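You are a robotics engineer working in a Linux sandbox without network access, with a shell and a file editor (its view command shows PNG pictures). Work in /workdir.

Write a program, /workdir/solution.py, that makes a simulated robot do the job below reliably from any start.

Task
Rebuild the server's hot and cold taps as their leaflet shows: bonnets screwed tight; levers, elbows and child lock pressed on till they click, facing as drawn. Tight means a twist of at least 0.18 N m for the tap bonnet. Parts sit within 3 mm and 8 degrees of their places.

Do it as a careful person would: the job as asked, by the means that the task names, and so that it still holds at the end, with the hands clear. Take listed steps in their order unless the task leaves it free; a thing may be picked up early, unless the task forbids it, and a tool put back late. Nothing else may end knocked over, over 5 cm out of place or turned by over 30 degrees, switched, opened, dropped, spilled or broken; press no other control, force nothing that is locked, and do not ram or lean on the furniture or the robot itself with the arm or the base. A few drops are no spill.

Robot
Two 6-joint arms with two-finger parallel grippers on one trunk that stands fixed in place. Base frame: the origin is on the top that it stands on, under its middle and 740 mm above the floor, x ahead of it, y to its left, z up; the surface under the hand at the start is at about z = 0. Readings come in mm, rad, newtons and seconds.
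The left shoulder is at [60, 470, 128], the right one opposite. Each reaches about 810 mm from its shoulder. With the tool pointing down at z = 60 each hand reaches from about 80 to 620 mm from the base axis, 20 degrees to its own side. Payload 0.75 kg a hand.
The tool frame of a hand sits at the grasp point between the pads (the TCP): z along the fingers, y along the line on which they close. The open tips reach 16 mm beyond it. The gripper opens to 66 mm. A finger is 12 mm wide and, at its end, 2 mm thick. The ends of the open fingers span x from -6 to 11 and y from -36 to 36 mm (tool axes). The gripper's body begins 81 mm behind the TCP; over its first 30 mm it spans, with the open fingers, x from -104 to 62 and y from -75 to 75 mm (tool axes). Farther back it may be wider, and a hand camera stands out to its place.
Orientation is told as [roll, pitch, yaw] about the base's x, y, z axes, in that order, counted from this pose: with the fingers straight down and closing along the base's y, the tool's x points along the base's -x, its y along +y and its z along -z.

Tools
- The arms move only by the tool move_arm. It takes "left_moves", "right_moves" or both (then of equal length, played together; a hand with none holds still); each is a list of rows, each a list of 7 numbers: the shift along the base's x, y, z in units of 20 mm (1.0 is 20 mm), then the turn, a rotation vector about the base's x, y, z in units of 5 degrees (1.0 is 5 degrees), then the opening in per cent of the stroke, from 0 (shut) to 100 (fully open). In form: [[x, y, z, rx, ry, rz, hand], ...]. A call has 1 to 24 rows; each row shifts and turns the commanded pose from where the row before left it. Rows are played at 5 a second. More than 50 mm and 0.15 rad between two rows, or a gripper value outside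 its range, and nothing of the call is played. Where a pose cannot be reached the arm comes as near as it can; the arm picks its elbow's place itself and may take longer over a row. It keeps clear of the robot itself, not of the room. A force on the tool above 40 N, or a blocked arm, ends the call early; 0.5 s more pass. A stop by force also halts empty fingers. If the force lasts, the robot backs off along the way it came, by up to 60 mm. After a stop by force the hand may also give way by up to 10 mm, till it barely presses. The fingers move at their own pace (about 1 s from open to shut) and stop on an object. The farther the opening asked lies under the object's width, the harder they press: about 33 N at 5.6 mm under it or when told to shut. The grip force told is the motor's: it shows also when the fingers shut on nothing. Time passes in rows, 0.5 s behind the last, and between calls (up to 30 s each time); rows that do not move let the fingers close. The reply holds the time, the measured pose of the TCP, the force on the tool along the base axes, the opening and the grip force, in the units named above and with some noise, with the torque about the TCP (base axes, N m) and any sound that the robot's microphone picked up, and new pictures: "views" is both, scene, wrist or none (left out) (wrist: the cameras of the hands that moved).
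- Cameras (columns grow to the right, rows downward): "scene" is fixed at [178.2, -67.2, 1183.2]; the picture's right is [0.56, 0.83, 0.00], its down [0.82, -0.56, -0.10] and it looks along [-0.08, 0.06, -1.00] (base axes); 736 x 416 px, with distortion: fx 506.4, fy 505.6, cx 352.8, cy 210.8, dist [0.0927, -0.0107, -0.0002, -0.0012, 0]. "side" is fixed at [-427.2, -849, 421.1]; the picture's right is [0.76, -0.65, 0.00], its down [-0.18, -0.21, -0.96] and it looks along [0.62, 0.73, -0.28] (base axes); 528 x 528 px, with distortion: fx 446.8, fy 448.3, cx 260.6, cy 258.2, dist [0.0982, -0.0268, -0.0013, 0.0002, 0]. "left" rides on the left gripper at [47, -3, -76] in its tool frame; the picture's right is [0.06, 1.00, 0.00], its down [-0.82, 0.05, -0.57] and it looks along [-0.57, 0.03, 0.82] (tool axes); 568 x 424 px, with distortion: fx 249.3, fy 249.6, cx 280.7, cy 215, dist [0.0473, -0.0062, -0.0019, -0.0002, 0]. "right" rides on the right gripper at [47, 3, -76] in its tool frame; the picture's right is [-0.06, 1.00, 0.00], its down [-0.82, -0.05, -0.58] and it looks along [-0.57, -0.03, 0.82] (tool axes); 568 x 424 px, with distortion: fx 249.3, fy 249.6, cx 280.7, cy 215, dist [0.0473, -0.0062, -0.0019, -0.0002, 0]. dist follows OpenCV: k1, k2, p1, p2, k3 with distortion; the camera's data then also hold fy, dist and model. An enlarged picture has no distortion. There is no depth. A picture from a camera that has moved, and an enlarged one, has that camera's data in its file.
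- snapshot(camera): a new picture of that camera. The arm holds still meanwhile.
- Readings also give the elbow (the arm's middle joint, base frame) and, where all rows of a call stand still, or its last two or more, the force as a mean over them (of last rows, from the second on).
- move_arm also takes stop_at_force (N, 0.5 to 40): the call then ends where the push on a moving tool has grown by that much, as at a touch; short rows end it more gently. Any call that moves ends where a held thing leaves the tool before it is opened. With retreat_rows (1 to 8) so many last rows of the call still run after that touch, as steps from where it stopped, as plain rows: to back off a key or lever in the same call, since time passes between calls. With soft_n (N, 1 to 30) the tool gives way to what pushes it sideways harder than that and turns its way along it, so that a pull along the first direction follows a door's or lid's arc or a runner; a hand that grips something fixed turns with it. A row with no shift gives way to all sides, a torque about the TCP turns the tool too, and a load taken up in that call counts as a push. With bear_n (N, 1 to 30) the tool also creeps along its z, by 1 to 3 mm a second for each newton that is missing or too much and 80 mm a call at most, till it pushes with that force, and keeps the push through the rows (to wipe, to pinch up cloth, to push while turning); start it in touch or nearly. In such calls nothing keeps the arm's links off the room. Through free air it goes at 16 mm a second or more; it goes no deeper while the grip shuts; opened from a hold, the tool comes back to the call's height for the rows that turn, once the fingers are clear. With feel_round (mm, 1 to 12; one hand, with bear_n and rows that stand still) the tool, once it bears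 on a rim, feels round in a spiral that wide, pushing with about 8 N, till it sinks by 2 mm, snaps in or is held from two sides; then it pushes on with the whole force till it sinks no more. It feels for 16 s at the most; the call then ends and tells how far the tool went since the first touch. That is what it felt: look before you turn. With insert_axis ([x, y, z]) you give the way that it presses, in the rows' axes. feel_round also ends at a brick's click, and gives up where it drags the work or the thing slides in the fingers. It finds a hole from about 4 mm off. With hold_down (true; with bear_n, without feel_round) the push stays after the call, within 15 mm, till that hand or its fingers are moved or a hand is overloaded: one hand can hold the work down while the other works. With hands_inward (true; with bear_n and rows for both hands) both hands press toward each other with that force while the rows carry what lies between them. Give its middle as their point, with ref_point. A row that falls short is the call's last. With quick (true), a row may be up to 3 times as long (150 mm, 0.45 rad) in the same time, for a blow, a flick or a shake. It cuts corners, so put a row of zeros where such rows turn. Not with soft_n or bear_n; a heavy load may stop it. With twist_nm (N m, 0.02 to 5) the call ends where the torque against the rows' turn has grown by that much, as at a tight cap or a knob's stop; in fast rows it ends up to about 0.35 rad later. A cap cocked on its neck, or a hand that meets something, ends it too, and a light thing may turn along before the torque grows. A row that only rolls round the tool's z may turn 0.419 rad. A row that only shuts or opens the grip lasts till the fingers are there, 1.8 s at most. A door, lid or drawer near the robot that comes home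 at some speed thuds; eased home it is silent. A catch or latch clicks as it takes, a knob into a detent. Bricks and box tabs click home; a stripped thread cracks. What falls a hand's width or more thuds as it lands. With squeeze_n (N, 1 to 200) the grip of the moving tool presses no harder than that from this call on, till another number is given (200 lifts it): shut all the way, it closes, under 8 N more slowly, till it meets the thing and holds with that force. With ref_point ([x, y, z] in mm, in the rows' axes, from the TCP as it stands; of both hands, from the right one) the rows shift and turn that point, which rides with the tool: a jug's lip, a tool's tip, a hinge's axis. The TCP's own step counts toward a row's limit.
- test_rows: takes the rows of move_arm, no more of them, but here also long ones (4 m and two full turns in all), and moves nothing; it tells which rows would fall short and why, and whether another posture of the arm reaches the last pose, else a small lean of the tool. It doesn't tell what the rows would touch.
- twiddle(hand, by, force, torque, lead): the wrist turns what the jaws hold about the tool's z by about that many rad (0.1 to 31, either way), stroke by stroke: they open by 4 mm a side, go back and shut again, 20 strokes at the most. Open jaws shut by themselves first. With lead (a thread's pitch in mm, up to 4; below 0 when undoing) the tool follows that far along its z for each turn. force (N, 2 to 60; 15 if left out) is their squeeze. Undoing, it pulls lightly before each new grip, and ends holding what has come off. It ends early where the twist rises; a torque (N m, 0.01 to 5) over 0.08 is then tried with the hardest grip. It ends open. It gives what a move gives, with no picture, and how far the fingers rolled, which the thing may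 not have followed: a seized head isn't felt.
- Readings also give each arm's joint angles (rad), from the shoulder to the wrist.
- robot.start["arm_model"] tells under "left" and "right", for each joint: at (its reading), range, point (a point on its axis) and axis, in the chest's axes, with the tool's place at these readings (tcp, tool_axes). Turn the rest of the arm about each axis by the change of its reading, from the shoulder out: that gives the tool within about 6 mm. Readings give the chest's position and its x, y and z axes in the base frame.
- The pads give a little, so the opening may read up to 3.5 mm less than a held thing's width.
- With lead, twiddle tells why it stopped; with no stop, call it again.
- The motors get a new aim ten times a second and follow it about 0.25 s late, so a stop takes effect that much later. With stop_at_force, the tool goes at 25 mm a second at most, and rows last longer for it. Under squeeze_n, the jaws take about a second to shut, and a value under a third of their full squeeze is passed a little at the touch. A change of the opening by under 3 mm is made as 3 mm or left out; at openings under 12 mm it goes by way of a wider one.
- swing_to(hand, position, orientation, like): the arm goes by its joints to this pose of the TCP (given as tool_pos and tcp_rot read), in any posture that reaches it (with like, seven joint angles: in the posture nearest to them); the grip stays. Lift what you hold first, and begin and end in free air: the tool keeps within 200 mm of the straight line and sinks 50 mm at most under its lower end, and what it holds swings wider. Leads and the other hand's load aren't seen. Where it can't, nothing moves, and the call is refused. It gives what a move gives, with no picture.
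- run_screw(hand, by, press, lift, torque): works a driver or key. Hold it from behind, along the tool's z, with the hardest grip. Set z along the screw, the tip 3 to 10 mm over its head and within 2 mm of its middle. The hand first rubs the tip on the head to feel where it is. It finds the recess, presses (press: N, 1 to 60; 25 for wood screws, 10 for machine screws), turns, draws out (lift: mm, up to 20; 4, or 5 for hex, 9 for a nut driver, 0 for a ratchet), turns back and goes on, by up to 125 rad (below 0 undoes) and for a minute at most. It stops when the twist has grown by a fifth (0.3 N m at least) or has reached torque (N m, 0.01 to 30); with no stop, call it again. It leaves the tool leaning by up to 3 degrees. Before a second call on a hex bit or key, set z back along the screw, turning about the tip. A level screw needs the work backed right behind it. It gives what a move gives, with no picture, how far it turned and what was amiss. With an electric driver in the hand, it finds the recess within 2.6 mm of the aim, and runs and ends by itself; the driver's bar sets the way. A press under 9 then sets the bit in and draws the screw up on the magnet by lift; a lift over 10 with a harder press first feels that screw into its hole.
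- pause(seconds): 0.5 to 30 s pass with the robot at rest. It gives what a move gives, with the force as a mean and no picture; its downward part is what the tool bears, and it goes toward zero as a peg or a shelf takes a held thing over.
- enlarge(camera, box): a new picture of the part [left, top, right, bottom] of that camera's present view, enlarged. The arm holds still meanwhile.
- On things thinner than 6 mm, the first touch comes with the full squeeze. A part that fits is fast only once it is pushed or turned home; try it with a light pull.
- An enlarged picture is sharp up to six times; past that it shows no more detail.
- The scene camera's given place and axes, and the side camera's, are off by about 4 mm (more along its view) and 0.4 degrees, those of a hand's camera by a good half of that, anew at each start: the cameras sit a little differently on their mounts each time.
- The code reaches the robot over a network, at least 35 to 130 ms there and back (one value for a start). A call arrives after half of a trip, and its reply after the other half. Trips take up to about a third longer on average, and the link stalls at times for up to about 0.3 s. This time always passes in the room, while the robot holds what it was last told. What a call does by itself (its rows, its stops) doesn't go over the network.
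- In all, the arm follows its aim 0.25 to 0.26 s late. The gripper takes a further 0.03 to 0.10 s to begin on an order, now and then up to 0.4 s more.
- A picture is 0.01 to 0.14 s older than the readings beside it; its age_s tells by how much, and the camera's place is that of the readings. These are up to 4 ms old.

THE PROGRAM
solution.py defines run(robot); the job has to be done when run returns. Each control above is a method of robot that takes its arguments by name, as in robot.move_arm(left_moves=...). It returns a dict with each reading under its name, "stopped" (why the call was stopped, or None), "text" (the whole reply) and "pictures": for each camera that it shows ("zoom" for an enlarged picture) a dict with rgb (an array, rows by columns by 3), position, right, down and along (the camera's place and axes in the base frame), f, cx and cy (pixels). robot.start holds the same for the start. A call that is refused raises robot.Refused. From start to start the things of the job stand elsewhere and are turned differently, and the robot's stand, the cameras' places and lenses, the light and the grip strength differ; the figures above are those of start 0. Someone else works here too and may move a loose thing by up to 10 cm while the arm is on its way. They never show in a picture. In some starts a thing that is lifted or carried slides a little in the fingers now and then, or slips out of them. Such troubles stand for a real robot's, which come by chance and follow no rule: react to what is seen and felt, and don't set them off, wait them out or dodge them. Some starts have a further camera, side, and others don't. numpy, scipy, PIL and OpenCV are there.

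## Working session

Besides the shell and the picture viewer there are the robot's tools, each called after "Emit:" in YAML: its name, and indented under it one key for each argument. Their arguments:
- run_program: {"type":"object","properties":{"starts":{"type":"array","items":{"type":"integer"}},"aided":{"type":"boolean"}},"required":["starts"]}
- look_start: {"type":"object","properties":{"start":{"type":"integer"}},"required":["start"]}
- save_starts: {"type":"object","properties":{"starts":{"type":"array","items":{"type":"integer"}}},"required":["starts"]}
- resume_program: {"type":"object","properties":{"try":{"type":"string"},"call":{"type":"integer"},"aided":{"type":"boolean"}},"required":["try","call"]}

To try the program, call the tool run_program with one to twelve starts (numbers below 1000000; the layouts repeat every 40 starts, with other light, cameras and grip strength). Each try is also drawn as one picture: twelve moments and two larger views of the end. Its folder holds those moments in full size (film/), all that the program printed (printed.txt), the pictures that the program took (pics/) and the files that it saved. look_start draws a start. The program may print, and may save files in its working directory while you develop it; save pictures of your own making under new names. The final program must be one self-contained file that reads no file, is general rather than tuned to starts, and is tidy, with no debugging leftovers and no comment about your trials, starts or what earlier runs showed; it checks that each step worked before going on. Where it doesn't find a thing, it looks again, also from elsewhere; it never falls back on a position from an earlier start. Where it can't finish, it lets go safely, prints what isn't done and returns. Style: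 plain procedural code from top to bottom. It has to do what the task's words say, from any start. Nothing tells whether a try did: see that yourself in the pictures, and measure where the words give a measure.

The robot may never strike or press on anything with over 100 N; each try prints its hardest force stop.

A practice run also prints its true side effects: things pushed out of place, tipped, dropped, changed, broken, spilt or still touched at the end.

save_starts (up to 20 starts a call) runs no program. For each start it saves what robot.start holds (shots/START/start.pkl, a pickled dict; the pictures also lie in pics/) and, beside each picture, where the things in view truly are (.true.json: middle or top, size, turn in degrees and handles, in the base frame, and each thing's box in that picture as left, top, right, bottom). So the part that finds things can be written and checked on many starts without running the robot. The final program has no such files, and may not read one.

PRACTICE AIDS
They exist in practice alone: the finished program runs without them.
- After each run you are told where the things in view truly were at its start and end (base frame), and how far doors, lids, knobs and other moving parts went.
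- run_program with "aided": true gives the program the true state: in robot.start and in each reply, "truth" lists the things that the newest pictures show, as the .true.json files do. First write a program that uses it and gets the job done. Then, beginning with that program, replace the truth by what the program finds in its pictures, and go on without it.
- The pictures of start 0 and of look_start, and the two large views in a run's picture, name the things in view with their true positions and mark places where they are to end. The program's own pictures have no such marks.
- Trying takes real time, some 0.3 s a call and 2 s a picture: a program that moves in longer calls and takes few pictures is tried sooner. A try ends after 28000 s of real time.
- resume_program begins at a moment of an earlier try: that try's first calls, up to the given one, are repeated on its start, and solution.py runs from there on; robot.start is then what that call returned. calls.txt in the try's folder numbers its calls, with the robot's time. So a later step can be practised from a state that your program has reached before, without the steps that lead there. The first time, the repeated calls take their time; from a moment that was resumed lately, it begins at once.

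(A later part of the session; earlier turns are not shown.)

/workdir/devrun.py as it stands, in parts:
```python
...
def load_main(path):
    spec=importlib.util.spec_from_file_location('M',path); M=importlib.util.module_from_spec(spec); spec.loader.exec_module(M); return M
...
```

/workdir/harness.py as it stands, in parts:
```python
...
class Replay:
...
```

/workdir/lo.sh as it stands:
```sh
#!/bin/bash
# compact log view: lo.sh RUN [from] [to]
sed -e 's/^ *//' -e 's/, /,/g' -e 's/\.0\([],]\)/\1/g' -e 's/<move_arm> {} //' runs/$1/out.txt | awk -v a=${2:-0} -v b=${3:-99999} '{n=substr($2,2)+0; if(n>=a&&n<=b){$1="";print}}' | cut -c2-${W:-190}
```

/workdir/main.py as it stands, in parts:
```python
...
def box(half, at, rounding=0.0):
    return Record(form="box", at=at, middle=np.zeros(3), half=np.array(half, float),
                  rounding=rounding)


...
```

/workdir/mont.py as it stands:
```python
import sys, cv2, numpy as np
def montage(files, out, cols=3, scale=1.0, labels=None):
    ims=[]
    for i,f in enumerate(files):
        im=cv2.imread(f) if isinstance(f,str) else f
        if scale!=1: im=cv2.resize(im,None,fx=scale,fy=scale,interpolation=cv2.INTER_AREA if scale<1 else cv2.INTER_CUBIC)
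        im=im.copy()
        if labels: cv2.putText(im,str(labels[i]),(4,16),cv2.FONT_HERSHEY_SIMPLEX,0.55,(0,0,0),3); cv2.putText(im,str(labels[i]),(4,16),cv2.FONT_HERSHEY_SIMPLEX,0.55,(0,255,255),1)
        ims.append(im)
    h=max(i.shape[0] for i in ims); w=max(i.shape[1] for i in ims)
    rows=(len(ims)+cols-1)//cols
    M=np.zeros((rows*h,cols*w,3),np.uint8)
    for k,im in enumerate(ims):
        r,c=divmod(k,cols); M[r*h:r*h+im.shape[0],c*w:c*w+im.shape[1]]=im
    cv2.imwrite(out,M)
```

```bash
cd /workdir && ./lo.sh 042_start1022 0 150
```

```text
#23 CALIB True [296,87.7,-0] [[3,-0.1,-0.3,-6.8,0.9,-1.8],[0.1,0.3,0.1,-1.1,-0.7,4]]
#40 SEARCHED all missing [] ['block[305,374,9] q0.60','block[341,-127,9] q0.66']
#40 STEP cup cpu 31
#42 closer cup[224,-258,10] q0.82 -> ['cup[263,-83,10] q0.81','cup[220,-257,11] q1.08n'] pic1
#42 == cup[220,-257,11] q1.08n side -1 right cost 0.6 0.1 sort [0,-8,0] q [0.9,-0.1,2.4,-0,0.7,0.2]
#44 look True q0.77 col0.73 d [-0.7,-0.1,0.6] pic2
#46 look True q0.80 col0.62 d [-0.2,-0,-0.2] pic3
#50 grip w15.9 f3.9 miss [0.8,0.6]
#53 held q0.77 w15.9 d [-0,0.1,0.7] [0,0,0] pic4
#55 held q0.69 w15.9 d [0.2,-0,-0.3] [0,0,0] pic5
#57 held q0.72 w15.9 d [0,0.1,-0.1] [0,0,0] pic6
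#62 lowered True us q0.79 [-0.7,0.8,0.1] from [0.3,0.3,-1.4] to [-0.4,-0.1,-1.4] dF [5,10,3] w15.6 lean 7
#68 INSPECT cup -1 False q1.08 col0.17 [-1.4,0.1,21.7] tilt0 turn14 us q0.82 [-0.8,0.6,0.6] pic7 TRUE [292,42] z[50,70] yaw-9 tilt0
#70 closer cup[263,-83,10] q0.81 -> ['cup[261,-82,11] q1.06n'] pic8
#70 == cup[261,-82,11] q1.06n side -1 right cost 0.6 0.1 sort [0,-8,0] q [1.1,0.4,1.8,-0,0.9,0]
#72 look True q0.86 col0.92 d [-0.4,-0.5,0.4] pic9
#74 look True q0.82 col0.72 d [-0.3,-0.3,-0.2] pic10
#77 grip w17.0 f3.7 miss [0.5,0.9]
#80 held q0.67 w15.2 d [-0.6,0.2,1.1] [0,0,0] pic11
#82 held q0.62 w15.2 d [0,-0,0.2] [0,0,0] pic12
#84 held q0.63 w15.2 d [0.1,-0,-0.3] [0,0,0] pic13
#90 lowered True us q0.78 [-0.7,0.7,-0] from [0.1,-0.1,1.1] to [0.9,0.3,0.8] dF [10,20,8] w15.0 lean 8
#94 INSPECT cup -1 True q0.64 col0.88 [2.3,2,32.6] tilt37 turn-5 us q0.70 [-0.7,0.8,0.4] pic14 TRUE [293,42] z[70,90] yaw-8 tilt0
#94 == cup[296,37,91] q1.50 up0.8n side -1 left cost 1.5 0.7 sort [0,-15,0] q [-1.2,0.7,0.9,0.3,1.7,0.9]
#99 look True q0.37 col0.77 d [1.3,0.6,0.8] pic15
#101 look True q0.43 col0.77 d [0.6,3,-1.2] pic16
#109 grip w0.0 f16.1 miss [0.4,2.6]
#112 NOT HELD q0.64 w0.0 d [-0,0,-0] [0,0,0] pic17 TRUE [293,42] z[70,90] yaw-8 tilt0
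#112 PUT BACK cup
#114 MOVE FAILED
#119 closer cup[298,40,90] q1.00 up0.8 -> [] pic18
#123 INSPECT cup 1 False q1.00 col0.00 [0,0,0] tilt0 turn0 us q0.83 [0.8,0.5,-0.3] pic19 TRUE [292,42] z[50,70] yaw-9 tilt0
#125 INSPECT cup -1 True q0.62 col0.72 [-3,-1.8,23.3] tilt6 turn0 us q0.72 [-0.4,0.9,0.4] pic20 TRUE [293,42] z[70,90] yaw-8 tilt0
```

```bash
cd /workdir && cat sf.py; python sf.py 042_start1022 7,14,20 3 1; cp tmp/a.png tmp/b.png;  python sf.py 042_start1014 14 1 1; cat src/c_vision.py
```

```text
import sys,cv2
from mont import montage
d=sys.argv[1]; d=d if '/' in d else 'runs/'+d
ks=[int(k) for k in sys.argv[2].split(',')]
montage([cv2.imread(f'{d}/fits/{k:03d}.jpg') for k in ks],'tmp/a.png',int(sys.argv[3]) if len(sys.argv)>3 else 3,float(sys.argv[4]) if len(sys.argv)>4 else 1,ks)

# ---------------------------------------------------------------------------------- pictures

def camera_pose(picture):
    u, _, v = np.linalg.svd(np.array([picture["right"], picture["down"], picture["along"]]).T)
    return pose_of(u @ v, picture["position"])


def shrunk(picture, f):
    """A picture with no longer a focal length than f: its edges are crisper, its grain is less."""
    share = min(f / picture["f"], 1.0)
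    rgb = cv2.resize(picture["rgb"], None, fx=share, fy=share, interpolation=cv2.INTER_AREA)
    centre = {key: (picture[key] + 0.5) * share - 0.5 for key in ("cx", "cy")}
    return {**picture, **centre, "rgb": rgb, "f": picture["f"] * share}


def make_view(picture, pose=None):
    """An undistorted picture in Lab colours, with its camera and a mask of what to ignore."""
    rgb, f = picture["rgb"], picture["f"]
    centre = np.array([picture["cx"], picture["cy"]])
    mask = np.zeros(rgb.shape[:2], np.uint8)
    if "dist" in picture:
        given = np.array([[f, 0, centre[0]], [0, picture.get("fy", f), centre[1]], [0, 0, 1]])
        square = np.array([[f, 0, centre[0]], [0, f, centre[1]], [0, 0, 1]])
        x, y = cv2.initUndistortRectifyMap(given, np.array(picture["dist"], float), None, square,
                                           rgb.shape[1::-1], cv2.CV_32FC1)
        rgb = cv2.remap(rgb, x, y, cv2.INTER_LINEAR, None, cv2.BORDER_REPLICATE)
        mask = cv2.remap(mask, x, y, cv2.INTER_NEAREST, None, cv2.BORDER_CONSTANT, 1)
    smooth = cv2.GaussianBlur(rgb.astype(np.float32) / 255, (0, 0), 0.8)
    return Record(rgb=rgb, lab=cv2.cvtColor(smooth, cv2.COLOR_RGB2Lab), f=f, centre=centre,
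                  pose=camera_pose(picture) if pose is None else pose, size=rgb.shape[1::-1],
                  mask=mask, responses={})


def pixels(view, points):
    p = apply(inv(view.pose), points)
    return p[..., :2] / np.maximum(p[..., 2:], 1.0) * view.f + view.centre


def on_plane(view, pixel, height):
    """Where the ray through a pixel meets a level plane."""
    ray = view.pose[:3, :3] @ np.r_[(np.asarray(pixel) - view.centre) / view.f, 1]
    return view.pose[:3, 3] + ray * (height - view.pose[2, 3]) / min(ray[2], -1e-3)


def in_sight(view, points):
    u = pixels(view, points)
    seen = (u > 3).all(1) & (u < np.array(view.size) - 4).all(1)
    seen[seen] = view.mask[u[seen, 1].astype(int), u[seen, 0].astype(int)] == 0
    return seen


def mask_out(view, points, margin):
    """Ignores the convex hull of some points, widened by a margin in pixels."""
    hull = cv2.convexHull(np.clip(pixels(view, points), -9000, 9000).astype(np.int32))
    cv2.fillConvexPoly(view.mask, hull, 1)
    cv2.polylines(view.mask, [hull], True, 1, 2 * int(np.ceil(margin)) + 1)


def outline(view, shape, pose, step, screens=()):
    """The visible edge points of a shape and their directions, in the shape's frame."""
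    eye = apply(inv(pose), view.pose[:3, 3])
    points, directions = (np.vstack(x) for x in zip(*(edges_of(p, eye, step) for p in shape)))
    seen = in_sight(view, apply(pose, points))
    seen[seen] = ~hidden_by(shape + placed(screens, inv(pose)), points[seen], eye)
    return points[seen], directions[seen]


def pixel_normals(view, pose, points, directions):
    u = pixels(view, apply(pose, points))
    t = unit(pixels(view, apply(pose, points + 0.05 * directions)) - u)
    return u, np.c_[-t[:, 1], t[:, 0]]


def nearest_edges(view, u, normals, width):
    """For each pixel the offset along its normal to the likeliest edge, and a weight."""
    pitch = max(0.5, width / 5)
    offsets = np.arange(-16, 17) * pitch
    image = view.lab if pitch < 1.3 else cv2.GaussianBlur(view.lab, (0, 0), 0.6 * pitch)
    profile = 0
    for aside in (-1.5, 0, 1.5):
        start = u + aside * np.c_[normals[:, 1], -normals[:, 0]]
        at = (start[:, None] + offsets[:, None] * normals[:, None]).astype(np.float32)
        profile += cv2.remap(image, at, None, cv2.INTER_LINEAR, None, cv2.BORDER_REPLICATE) / 3
    slope = norm(profile[:, 2:] - profile[:, :-2], axis=2) / (2 * min(pitch, 1.3))
    before, here, after, offsets = slope[:, :-2], slope[:, 1:-1], slope[:, 2:], offsets[2:-2]
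    score = (here >= before) * (here >= after) * np.minimum(here, 12)
    score = score * np.exp(-0.5 * (offsets / (1.5 * width)) ** 2)
    best = np.arange(len(u)), score.argmax(1)
    a, b, c = before[best], here[best], after[best]
    fine = np.clip(0.5 * (a - c) / np.minimum(a - 2 * b + c, -1e-6), -0.5, 0.5)
    return offsets[best[1]] + pitch * fine, (score[best] > 0) * b ** 2 / (b ** 2 + 1.5 ** 2)


def fit(view, shape, pose, about, spread, start=None, widths=(6, 4, 2.5, 1.5, 1, 1), step=1.0,
        screens=()):
    """Moves a shape from its expected pose till its outline lies on the picture's edges.

    The spread (3 x mm, 3 x degrees) tells how well that pose is known, along and round the axes
    of the frame `about`. The quality is the share of the outline that found an edge.
    """
    local = inv(about) @ pose
    shape = placed(shape, local)
    now = about if start is None else start @ inv(local)
    prior = np.diag(np.r_[spread[:3], np.radians(spread[3:])] ** -2.0)
    for i, width in enumerate(widths):
        if i % 2 == 0 or i == len(widths) - 1:
            points, directions = outline(view, shape, now, step, screens)
        if len(points) < 8:
            return Record(pose=pose, quality=0.0, count=0, covariance=inv(prior))
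        u, normals = pixel_normals(view, now, points, directions)
        offset, weight = nearest_edges(view, u, normals, width)
        seen_from = inv(view.pose) @ now
        p = apply(seen_from, points)
        pull = np.c_[normals, -np.sum(normals * p[:, :2], 1) / p[:, 2]] * view.f / p[:, 2:]
        pull = pull @ seen_from[:3, :3]
        jacobian = np.c_[pull, np.cross(points, pull)]
        so_far, x = six_of(inv(about) @ now), np.zeros(6)
        for scale in (width, width, width / 2, width / 2, width / 2):
            w = weight / (1 + ((offset - jacobian @ x) / scale) ** 2) ** 2 / (2 * width ** 2)
            information = jacobian.T @ (jacobian * w[:, None]) + prior
            x = np.linalg.solve(information, jacobian.T @ (w * offset) - prior @ so_far)
        now = now @ motion(x)
    quality = float(np.mean(weight * np.exp(-0.5 * (offset - jacobian @ x) ** 2)))
    return Record(pose=now @ local, quality=quality, count=len(points),
                  covariance=inv(information))


def edge_responses(view, shrink):
    """How much each pixel of the shrunk picture looks like an edge, for eight directions."""
    if shrink not in view.responses:
        image = cv2.resize(view.lab, None, fx=1 / shrink, fy=1 / shrink,
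                           interpolation=cv2.INTER_AREA)
        gx, gy = cv2.Sobel(image, -1, 1, 0) / 8, cv2.Sobel(image, -1, 0, 1) / 8
        xx, xy, yy = (gx * gx).sum(2), (gx * gy).sum(2), (gy * gy).sum(2)
        layers = []
        for a in np.arange(8) * np.pi / 8:
            c, s = float(np.cos(a)), float(np.sin(a))
            energy = np.maximum(c * c * xx + 2 * c * s * xy + s * s * yy, 0)
            r = (energy / (xx + yy + 1e-6)) ** 4 * energy / (energy + 9)
            layers.append(cv2.GaussianBlur(r, (0, 0), 0.9) - 0.7 * cv2.GaussianBlur(r, (0, 0), 5))
        view.responses[shrink] = np.array(layers)
    return view.responses[shrink]


def best_shift(view, shape, pose, reach, shrink, step, screens=()):
    """Slides an outline over the picture by up to `reach` pixels: best score and its shift."""
    points, directions = outline(view, shape, pose, step, screens)
    if len(points) < 8:
        return 0.0, np.zeros(2)
    u, normals = pixel_normals(view, pose, points, directions)
    n = int(reach / shrink) + 1
    padded = np.pad(edge_responses(view, shrink), ((0, 0), (n, n + 1), (n, n + 1)))
    layer = np.round(np.arctan2(normals[:, 1], normals[:, 0]) / np.pi * 8).astype(int) % 8
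    corner = np.round((u + 0.5) / shrink - 0.5).astype(int)
    score = sum(padded[k, y:y + 2 * n + 1, x:x + 2 * n + 1] for k, (x, y) in zip(layer, corner))
    y, x = np.unravel_index(score.argmax(), score.shape)
    return float(score.max()) / (len(points) + 10), shrink * np.array([x - n, y - n], float)


def swung(view, pose, point, shift):
    """A pose turned about the camera so that a point of it moves by some pixels."""
    eye = view.pose[:3, 3]
    ray = view.pose[:3, :3] @ np.r_[(pixels(view, point) + shift - view.centre) / view.f, 1]
    turn = np.degrees(np.cross(unit(point - eye), unit(ray)))
    return swing(eye, turn) @ pose


def slid(view, pose, point, shift):
    """A pose shifted level so that a point of it moves by some pixels."""
    return frame(on_plane(view, pixels(view, point) + shift, point[2]) - point) @ pose



def scale_at(view, point):
    """Pixels to the mm."""
    return view.f / max(apply(inv(view.pose), point)[2], 30.0)


def locate(view, shape, poses, reach, grain, spread, screens=(), keep=2):
    """The best fit of a shape within some reach of any of some poses; grain is the search's step."""
    centre, trials = middle_of(shape), []
    for pose in poses:
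        middle = apply(pose, centre)
        scale = scale_at(view, middle)
        shrink = int(np.clip(round(grain * scale), 1, 6))
        score, shift = best_shift(view, shape, pose, reach * scale, shrink, 1.5 * grain, screens)
        trials.append((score, slid(view, pose, middle, shift), shrink))
    trials.sort(key=lambda trial: -trial[0])
    fits = [fit(view, shape, pose, frame(apply(pose, centre)), spread, None,
                np.maximum(shrink * np.array([2, 1.5, 1, 0.6, 0, 0]), 1), grain, screens)
            for _, pose, shrink in trials[:keep]]
    return max(fits, key=lambda found: found.quality)
```

View /workdir/tmp/b.png

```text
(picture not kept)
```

```bash
cd /workdir && cat src/g_finding.py; cat harness.py | head -80
```

```text
# ----------------------------------------------------------------------------------- finding

RESTING, PERCHED = (4, 4, 0.8, 0.6, 0.6, 4), (4, 4, 3, 8, 8, 8)


def thing(name, pose, quality=1.0, doubt=3.0):
    """side: the tap that it is on; doubt: the margin that the arms keep; near: seen from close by;
    spread: how far a new fit may move it."""
    return Record(kind=name, pose=pose, quality=quality, doubt=doubt, side=None, near=False,
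                  spread=RESTING)


def place_of(part):
    return apply(part.pose, middle_of(SHAPES[part.kind]))


def loose(job, name):
    return [part for part in job.things if part.kind == name and part.side is None]


def forget(job, gone):
    job.things = [part for part in job.things if not any(part is other for other in gone)]


def fitted_pieces(job, without=None):
    return [piece for part in job.things if part.side is not None and part is not without
            for piece in placed(SHAPES[part.kind], part.pose)]


def block_pieces(job):
    return [piece for block in loose(job, "block") for piece in placed(SHAPES["block"], block.pose)]


def floor_at(job, point):
    """The height of the top, plate or block under a point."""
    slabs = placed(UNIT[1:2], job.unit) + [p for p in block_pieces(job) if p.form == "box"]
    return max([0.0] + [2 * slab.half[2] for slab in slabs
                        if distance_to(slab, np.r_[point[:2], slab.half[2]]) < 0])


def resting(name, rest):
    """A part's pose at rest on the origin, with its middle straight above that."""
    turn = pose_of(Rotation.from_euler("XYZ", rest, degrees=True).as_matrix(), 0)
    middle = apply(turn, middle_of(SHAPES[name]))
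    return frame((-middle[0], -middle[1], -heights_of(SHAPES[name], turn)[0])) @ turn


def coloured(view, name):
    """Which pixels have a part's colour."""
    light, a, b = np.moveaxis(view.lab, 2, 0)
    values = np.dstack([light, np.hypot(a, b), np.degrees(np.arctan2(b, a)) % 360])
    return np.any([((values >= limits[:, 0]) & (values <= limits[:, 1])).all(2)
                   for limits in KINDS[name].colour], 0)


def colour_share(view, name, pose, screens=()):
    """How much of a part has its colour, as far as it is in sight."""
    points = apply(pose, inner_points(SHAPES[name]))
    points = points[in_sight(view, points) & ~hidden_by(screens, points, view.pose[:3, 3])]
    x, y = np.round(pixels(view, points)).astype(int).T
    return float(coloured(view, name)[y, x].mean()) if len(points) else 0.0


def mask_points(view, points, margin):
    """Ignores the convex hull of some points, widened by a margin in mm."""
    points = points[apply(inv(view.pose), points)[:, 2] > 40]
    if len(points):
        mask_out(view, points, margin * scale_at(view, points.mean(0)))


def mask_robot(job, view):
    for piece in robot_body(job):
        mask_points(view, hull_points(piece), 10)
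    for arm in job.arms:
        pose, elbow, wrist = arm_links(arm, arm.q)
        joints = [arm.shoulder, elbow, wrist, apply(pose, (0, 0, -100)), pose[:3, 3]]
        links = list(zip(joints, joints[1:], (70, 50, 55, 60)))
        for a, b, radius in links[:1 if norm(view.pose[:3, 3] - pose[:3, 3]) < 100 else 4]:
            mask_points(view, np.linspace(a, b, 8), radius)


def mask_known(job, view):
    """Ignores the robot, the leaflet and what stands on the unit's plate."""
    mask_robot(job, view)
    pieces = solid(placed(UNIT[:1] + UNIT[2:], job.unit)) + fitted_pieces(job)
    for piece in pieces + [placed(SHAPES["leaflet"], b.pose)[0] for b in loose(job, "leaflet")]:
        mask_points(view, hull_points(piece), 1.5)


def within_reach(job, points):
    away = np.min([norm((points - arm.shoulder)[..., :2], axis=-1) for arm in job.arms], 0)
    return (away < 660) & (points[..., 0] > -140) & (np.abs(points[..., 1]) < 580)


def footprint(name):
    return norm(np.ptp(inner_points(SHAPES[name])[:, :2], axis=0))


def likely_pixels(job, view, name):
    """Pixels over the top where there are edges of a part's colour, the likeliest first."""
    scale = scale_at(view, on_plane(view, np.array(view.size) / 2, 0))
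    shrink = max(1, round(scale / 1.8))
    edges = np.maximum(edge_responses(view, shrink), 0).max(0)
    right, masked = (cv2.resize(x, edges.shape[::-1], interpolation=cv2.INTER_NEAREST)
                     for x in (coloured(view, name).astype(np.uint8), view.mask))
    size, near = footprint(name) * scale / shrink, np.ones((5, 5), np.uint8)
    signs = edges * cv2.dilate(right, near) * (cv2.dilate(masked, near) == 0)
    signs = cv2.GaussianBlur(signs, (0, 0), 0.3 * size)
    around = cv2.dilate(signs, np.ones((int(0.6 * size) * 2 + 1,) * 2, np.uint8))
    y, x = np.nonzero((signs >= around) & (signs > 0.012))
    peaks = shrink * np.c_[x, y][np.argsort(-signs[y, x])]
    return [peak for peak in peaks if within_reach(job, on_plane(view, peak, 10))][:10]


def coils_near(view, point):
    """The pixel and the heading of a lying spring, told by the stripes of its coils, or None."""
    x, y = np.meshgrid(*[np.arange(-24, 24, 0.5)] * 2)
    u = pixels(view, point + np.stack([x, y, 0 * x], -1)).astype(np.float32)
    light = cv2.remap(view.rgb, u, None, cv2.INTER_LINEAR, None, cv2.BORDER_REPLICATE).mean(2)
    light -= cv2.GaussianBlur(light, (0, 0), 3)
    unrest = np.sqrt(cv2.GaussianBlur(light ** 2, (0, 0), 7)) + 8
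    turns, stripes = np.radians(np.arange(0, 180, 4)), []
    for turn in turns:
        phase = (x * np.cos(turn) + y * np.sin(turn)) * 2 * np.pi / COIL_PITCH
        wave = cv2.GaussianBlur(np.dstack([light * np.cos(phase), light * np.sin(phase)]), (0, 0), 7)
        stripes.append(norm(wave, axis=2) * (np.hypot(x, y) < 14))
    k, i, j = np.unravel_index(np.argmax(stripes), np.shape(stripes))
    return (u[i, j], np.degrees(turns[k])) if stripes[k][i, j] > 0.36 * unrest[i, j] else None


def share_in_sight(view, part):
    return in_sight(view, apply(part.pose, inner_points(SHAPES[part.kind]))).mean()


def identify(job, view, name, pixel, rest, floor=None):
    """A part that rests in a certain way near some pixel, or None."""
    shape, at_rest, place = SHAPES[name], resting(name, rest), on_plane(view, pixel, 11)
    turns = (0,) if KINDS[name].round and rest[1] == 0 else range(0, 360, 12)
    reach, coiled = 6 + 0.45 * footprint(name), name == "spring" and rest == LYING
    if coiled:
        coils = coils_near(view, place)
        if coils is None:
            return None
        pixel, turns, reach = coils[0], coils[1:], 3
    middle = apply(at_rest, middle_of(shape))[2]
    floor = floor or floor_at(job, on_plane(view, pixel, middle + 4))
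    foot = on_plane(view, pixel, floor + middle)[:2]
    poses = [frame((*foot, floor), (0, 0, turn)) @ at_rest for turn in turns]
    grain = max(0.8, 1.2 / scale_at(view, place)) * (1 + (len(poses) > 1))
    screens = [p for p in block_pieces(job) if name != "ring" and distance_to(p, place) < 50]
    found = locate(view, shape, poses, reach, grain, (4, 4, 0.7, 1, 1, 2 if coiled else 7), screens)
    part = thing(name, found.pose, found.quality + 0.15 * coiled)
    if rest not in KINDS[name].rests[:KINDS[name].usual]:
        part.quality *= 0.87
    if part.quality > 0.5 and share_in_sight(view, part) > 0.6 and (
            colour_share(view, name, part.pose, screens) > (0.25 if name == "spring" else 0.45)):
        return part
    return None


def identify_ring(job, view, pixel):
    """A ring lies on a block's pedestal, or else lower. Notes that block."""
    ring = identify(job, view, "ring", pixel, UPRIGHT, PEDESTAL[2])
    if ring:
        centre = ring.pose[:3, 3]
        poses = [frame(centre, (0, 0, turn)) @ frame(-PEDESTAL) for turn in range(0, 360, 5)]
        found = locate(view, SHAPES["block"], poses, 3, 2.0, (3, 3, 0.5, 0.3, 0.3, 3),
                       placed(SHAPES["ring"], ring.pose))
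        if found.quality > 0.45 and found.count > 120:
            note(job, thing("block", found.pose, found.quality * min(found.count / 250, 1), 0.5))
        if any(norm(apply(block.pose, PEDESTAL) - centre) < 12 for block in loose(job, "block")):
            return ring
    ring = identify(job, view, "ring", pixel, UPRIGHT)
    return ring and thing("ring", ring.pose, 0.8 * ring.quality)


def note(job, part):
    """Adds a find, unless something that fits better is known to lie there."""
    def same_place(other):
        gap = norm((place_of(other) - place_of(part))[:2])
        if other.kind == part.kind:
            return gap < (0.7 * footprint(part.kind) if part.kind in KINDS else 60)
        return gap < 10 and other.kind in KINDS and part.kind in KINDS

    rivals = [other for other in job.things if other.side is None and same_place(other)]
    if all(part.quality > other.quality for other in rivals):
        forget(job, rivals)
        job.things.append(part)


def wanted(job, name):
    """The taps that still lack a part of some kind."""
    served = [part.side for part in job.things if part.kind == name]
    return [side for side in KINDS[name].sides if side not in served]


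def scan(job, view):
    """Notes the loose parts in a picture. A kind that was dropped may lie in any way."""
    mask_known(job, view)
    finds = [identify_ring(job, view, pixel) for pixel in likely_pixels(job, view, "ring")]
    for name, spec in KINDS.items():
        if name != "ring" and wanted(job, name):
            rests = spec.rests if name in job.dropped else spec.rests[:spec.usual]
            finds += [identify(job, view, name, pixel, rest)
                      for pixel in likely_pixels(job, view, name) for rest in rests]
    for part in sorted(filter(None, finds), key=lambda part: -part.quality):
        if share_in_sight(view, part) > 0.5:
            if any(norm(place_of(part) - place) < 12 for place in job.found_empty):
                part.quality = 0.5
            part.near = norm(place_of(part) - view.pose[:3, 3]) < 280
            part.quality += 0.2 * part.near
            note(job, part)
            for piece in placed(SHAPES[part.kind], part.pose):
                mask_points(view, hull_points(piece), 2)
"""dev only: logging proxy + monkeypatches"""
import sys,os,pickle,time,traceback,json
os.environ.setdefault('OMP_NUM_THREADS','1'); os.environ.setdefault('OPENBLAS_NUM_THREADS','1')
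import numpy as np, cv2
cv2.setNumThreads(1)
np.set_printoptions(precision=2,suppress=True,linewidth=220)
OUT=None; STATE=dict(n=0,k=0,t=0,truth=None,dir='.')
def P(*a):
    print('%6.1f #%d'%(STATE['t'],STATE['n']),*a,file=OUT,flush=True)
def extra(r): return [l for l in r['text'].split('\n') if l and not l.startswith(('stops so far','left_','right_','chest','time','left joints','right joints'))]
def strip(r):
    e=dict(r); e['pictures']={c:{k:v for k,v in p.items() if k!='rgb'} for c,p in r.get('pictures',{}).items()}; return e
class Proxy:
    def __init__(s,robot):
        global OUT
        s._r=robot; s.start=robot.start; s.Refused=robot.Refused; OUT=open('out.txt','w'); s._f=open('calls.pkl','wb')
        STATE['truth']=robot.start.get('truth'); pickle.dump(('start',{},robot.start),s._f)
    def __getattr__(s,name):
        def call(**kw):
            STATE['n']+=1
            try: r=getattr(s._r,name)(**kw)
            except s.Refused as e:
                P('REFUSED',name,e); pickle.dump((name,kw,str(e)),s._f); s._f.flush(); STATE['n']-=0; raise
            e=strip(r)
            for c,p in r.get('pictures',{}).items(): e['pictures'][c]['png']=cv2.imencode('.png',p['rgb'],[cv2.IMWRITE_PNG_COMPRESSION,1])[1].tobytes()
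            pickle.dump((name,kw,e),s._f); s._f.flush()
            STATE['t']=r.get('time',STATE['t'])
            if r.get('truth'): STATE['truth']=r['truth']
            if name not in('enlarge','snapshot'):
                x=extra(r)
                if x or r.get('stopped'): P('  <%s>'%name,{k:v for k,v in kw.items() if 'moves' not in k and k not in('like','position','orientation')},' | '.join(x).replace('; the commanded pose is now the measured one',' [cmd=meas]').replace('(the readings are from after the stop)',''))
            return r
        return call
def read_calls(d):
    f=open(d+'/calls.pkl','rb')
    while True:
        try: yield pickle.load(f)
        except EOFError: return
def unpng(r):
    for p in r.get('pictures',{}).values():
        if 'png' in p: p['rgb']=cv2.imdecode(np.frombuffer(p['png'],np.uint8),1)
    return r
class Diverged(BaseException): pass
class Replay:
    class Refused(Exception): pass
    def __init__(s,d,out=sys.stdout):
        global OUT
        OUT=out; s._it=read_calls(d); s.start=next(s._it)[2]; STATE['truth']=s.start.get('truth')
    def __getattr__(s,name):
        def call(**kw):
            STATE['n']+=1
            try: n,k,r=next(s._it)
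            except StopIteration: raise Diverged('end')
            if n!=name: raise Diverged(f"call {STATE['n']}: {name} vs logged {n}")
            if isinstance(r,str): raise s.Refused(r)
            STATE['t']=r.get('time',STATE['t'])
            if r.get('truth'): STATE['truth']=r['truth']
            return unpng(r)
        return call
def draw(M,view,shape,pose,screens=(),col=(0,255,0),im=None,step=1.5):
    if im is None:
        im=np.ascontiguousarray(view.rgb[:,:,::-1]); m=cv2.morphologyEx(view.mask,cv2.MORPH_GRADIENT,np.ones((2,2),np.uint8)); im[m>0]=(255,120,0)
    pts,_=M.outline(view,shape,pose,step,screens)
    for x,y in M.pixels(view,M.apply(pose,pts)): cv2.circle(im,(int(x*8),int(y*8)),6,col,-1,cv2.LINE_AA,3)
    return im
def instrument(M,save=True):
    fit=M.fit; os.makedirs(STATE['dir']+'/fits',exist_ok=True)
    def fit2(view,shape,pose,about,spread,*a,**k):
        f=fit(view,shape,pose,about,spread,*a,**k)
        name=next((n for n,s in M.SHAPES.items() if len(s)==len(shape) and s[0].half is shape[0].__dict__.get('half')),'unit' if shape is M.UNIT else 'other')
        if STATE.get('quiet'): return f
        d=M.six_of(np.linalg.inv(about)@f.pose@np.linalg.inv(pose)@about); STATE['k']+=1
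        P('  fit%d'%STATE['k'],name,'q%.2f'%f.quality,'n',f.count,'d',d[:3].round(1),np.degrees(d[3:]).round(1),'at',f.pose[:3,3].round(1))
        if save: cv2.imwrite(STATE['dir']+'/fits/%03d.jpg'%STATE['k'],draw(M,view,shape,f.pose,k.get('screens',())),[cv2.IMWRITE_JPEG_QUALITY,88])
        return f
    M.fit=fit2
def truth(name,near=None):
    t=[t for t in STATE['truth'] or [] if name in t['name']]
    if near is not None: t.sort(key=lambda t:np.linalg.norm(np.array(t['centre'])-near))
    return t
```

```bash
cd /workdir && cat > rp.py <<'E'
"""dev: replay a run offline with main.py (or its own main) and stop at a call; gives M, job, last view"""
import sys,pickle,numpy as np,harness as H,devrun
def state(run,call,own=True,fn=None):
    d='/workdir/runs/'+run; M=devrun.load_main(d+'/main_used.py' if own else '/workdir/main.py')
    rb=H.Replay(d,open('/dev/null','w')); H.STATE['n']=0; box={}
    R=M.Record
    tr=M.take_readings
    def t(job,r): box['job']=job; return tr(job,r)
    M.take_readings=t
    hv=M.hand_view
    class Stop(BaseException): pass
    views={}
    def h(job,arm,*a):
        v=hv(job,arm,*a); views[H.STATE['n']]=(pickle.dumps(v),arm.hand)
        if H.STATE['n']>=call: raise Stop
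        return v
    M.hand_view=h
    try: M.run(rb)
    except Stop: pass
    job=box['job']; job.robot=None
    return job,{k:(pickle.loads(v[0]),v[1]) for k,v in list(views.items())[-3:]}
if __name__=='__main__':
    run,call=sys.argv[1],int(sys.argv[2]); pickle.dump(state(run,call),open('/workdir/tmp/st_%s_%d.pkl'%(run,call),'wb'))
E
python - <<'E'
import cv2,numpy as np
for f,(x,y) in (('runs/042_start1022/fits/007.jpg',(195,190)),('runs/042_start1022/fits/007.jpg',(222,200))):
    im=cv2.imread(f)[:,:,::-1]; lab=cv2.cvtColor(im.astype(np.float32)/255,cv2.COLOR_RGB2Lab)
    p=lab[y-3:y+4,x-3:x+4].reshape(-1,3); m=np.median(p,0); print(m,np.hypot(*m[1:]),np.degrees(np.arctan2(m[2],m[1]))%360,np.median(im[y-3:y+4,x-3:x+4].reshape(-1,3),0))
E
grep -h "INSPECT cup" runs/04*/out.txt runs/03[5-8]*/out.txt | cut -c1-100 | awk '{print $5,$6,$7,$8,$9,$10,$11,$12}' | sort -k4 | head -60
```

```text
[  9.265137 -15.015625   8.578125] 17.293156 150.26154 [ 3. 32. 15.]
[ 22.20459  -15.5        1.046875] 15.535313 176.1361 [23. 60. 51.]
-1 False q1.00 col0.00 [0.0, 0.0, 0.0] tilt0
1 False q1.00 col0.00 [0.0, 0.0, 0.0] tilt0
1 True q0.43 col0.09 [0.1, -0.0, 1.3] tilt0
-1 False q1.08 col0.17 [-1.4, 0.1, 21.7] tilt0
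1 True q0.65 col0.42 [-0.4, -0.6, -1.7] tilt0
-1 True q0.73 col0.43 [-0.1, 0.1, 1.1] tilt0
1 True q0.72 col0.54 [-0.2, -0.1, 1.8] tilt0
1 True q0.65 col0.57 [-0.5, -0.3, -0.1] tilt0
1 True q0.65 col0.63 [-0.6, -0.3, -0.2] tilt0
-1 True q0.69 col0.71 [-0.0, -0.2, 0.9] tilt0
-1 True q0.62 col0.72 [-3.0, -1.8, 23.3] tilt6
1 True q0.64 col0.74 [-0.2, -0.0, -2.5] tilt0
1 True q0.61 col0.77 [-0.3, 0.5, -1.4] tilt0
1 True q0.73 col0.77 [-0.6, -0.3, -1.3] tilt0
-1 True q0.73 col0.78 [0.5, 0.2, 0.6] tilt0
-1 True q0.73 col0.79 [-0.4, 0.3, 0.6] tilt0
1 True q0.68 col0.79 [0.4, 0.2, 0.1] tilt0
-1 True q0.78 col0.81 [0.1, -0.1, 1.2] tilt0
-1 True q0.72 col0.82 [-0.0, -0.1, 0.7] tilt0
1 True q0.73 col0.82 [-0.5, -0.3, -0.5] tilt0
-1 True q0.70 col0.83 [-0.1, 0.0, 0.8] tilt0
-1 True q0.63 col0.84 [-0.3, -0.5, 1.2] tilt0
1 True q0.47 col0.84 [0.0, 0.0, 1.1] tilt0
1 True q0.70 col0.85 [-0.5, -0.2, -0.7] tilt0
1 True q0.70 col0.85 [-0.5, -0.3, -0.8] tilt0
-1 True q0.72 col0.86 [-0.2, -0.5, 1.2] tilt0
-1 True q0.73 col0.86 [-0.4, 0.2, 0.5] tilt0
-1 True q0.73 col0.87 [0.6, 0.1, -0.5] tilt0
1 True q0.68 col0.88 [-0.5, -0.4, -0.7] tilt0
-1 True q0.64 col0.88 [0.4, -0.4, 0.0] tilt0
-1 True q0.64 col0.88 [2.3, 2.0, 32.6] tilt37
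-1 True q0.81 col0.90 [0.2, -0.3, 1.0] tilt0
-1 True q0.71 col0.91 [0.4, -0.3, 0.5] tilt0
```

View /workdir/tmp/a.png

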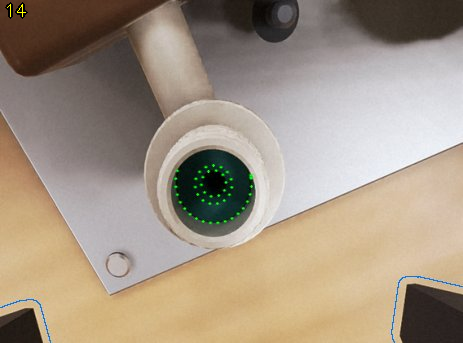

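```bash
cd /workdir && W=150 ./lo.sh 042_start1004 122 152; echo; W=150 ./lo.sh 042_start1005 160 170;  W=150 ./lo.sh 042_start1005 215 290 | grep -v "held q\|look True"; python sf.py 042_start1005 32,45,46,47 4 0.8
```

```text
#123 closer stem[305,-2,30] q0.85 -> [] pic23
#129 INSPECT stem 1 False q1.00 col0.85 [-0,-0,0] tilt0 turn0 us q0.85 [-0,0.4,0.6] pic24 TRUE [243,41] z[56,108] yaw86 tilt0
#150 closer stem[304,-2,30] q0.50 -> ['stem[305,-1,30] q0.70n'] pic25
#150 SEARCHED ['stem'] missing [] ['stem[305,-1,30] q0.70n']
#150 == stem[305,-1,30] q0.70n side 1 left cost 2.2 2.1 sort [1,8,0] q [-1.1,0.8,0.8,0.1,1.6,0.5]

#160 INSPECT stem 1 True q0.75 col1.00 [-0,0.6,1.2] tilt0 turn0 us q0.76 [-0.1,0.2,0.3] pic29 TRUE [292,39] z[56,108] yaw79 tilt0
#160 STEP spring cpu 49
#162 closer spring[90,281,7] q0.82 -> ['spring[331,136,7] q0.83n','spring[88,281,7] q0.89n'] pic30
#162 == spring[88,281,7] q0.89n side 1 left cost 0.5 0.3 sort [0,8,0] q [-1.4,-0.2,2.5,-0,0.9,-0.1]
#164 look True q0.68 col0.92 d [-12.4,3,-0.4] pic31
#166 look False q0.04 col0.00 d [0,0,0] pic32
#167 MOVE FAILED
#169 closer spring[76,284,7] q0.89 -> ['spring[331,136,7] q0.83n','spring[27,296,7] q0.81n'] pic33
#169 == spring[27,296,7] q0.81n side 1 left cost 0.6 0.4 sort [0,8,0] q [-1.8,-0.2,2.6,0,0.9,0.1]
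#219 lowered True us q0.75 [0.2,0,-0.4] from [0.2,-0.3,1] to [0.4,0.2,-0.1] dF [2,-4,5] w13.3 lean 13
#223 INSPECT spring -1 True q0.72 col0.98 [-7.7,13.9,32.1] tilt58 turn0 us q0.79 [-0.3,-0.1,0] pic45 TRUE [293,-56] z[73,90] yaw28 tilt4
#223 == spring[286,-52,109] q1.50 up0.5n side -1 right cost 3.6 2.3 sort [0,30,0] q [1,0.2,1.8,0.4,0.8,-0.8]
#237 grip w0.6 f0.1 miss [1.2,0.8]
#240 NOT HELD q0.11 w0.6 d [-0,-0,-0] [0,0,0] pic48 TRUE [293,-56] z[73,90] yaw28 tilt4
#240 PUT BACK spring
#242 MOVE FAILED
#244 closer spring[277,-43,110] q1.00 up0.5 -> [] pic49
#246 INSPECT spring -1 True q0.73 col0.92 [0.7,1.5,3.1] tilt1 turn0 us q0.82 [0.3,0.1,0.5] pic50 TRUE [293,-56] z[73,90] yaw28 tilt4
#246 STEP ring cpu 62
#246 == ring[316,-337,20] q0.85n side -1 right cost 3.6 1.2 sort [0,0,0] q [0.5,0,2.3,0,0.9,0]
#255 grip w4.6 f10.5 miss [0.3,0.5]
#269 ring at [-0.1,-0.3,-0.5] lean 5 w4.6 us q0.81 [-0.2,0.4,1]
#273 INSPECT ring -1 True q0.68 col0.97 [-0.3,-0.4,-0.9] tilt0 turn0 us q0.80 [0.1,-0.1,1] pic57 TRUE [292,-58] z[66,71] yaw-58 tilt0
#276 closer ring[302,289,20] q0.80 -> ['ring[302,291,21] q0.91n'] pic58
#276 == ring[302,291,21] q0.91n side 1 left cost 3.4 0.9 sort [0,0,0] q [-0.6,0,2.2,0,0.9,0.2]
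#286 settle failed [2.5,0.8]
#287 MOVE FAILED
#289 closer ring[302,291,21] q0.91 -> ['ring[302,291,21] q0.87n'] pic61
#289 == ring[302,291,21] q0.87n side 1 left cost 3.6 1.2 sort [0,0,0] q [-0.6,0,2.2,0,0.9,-0.3]
```

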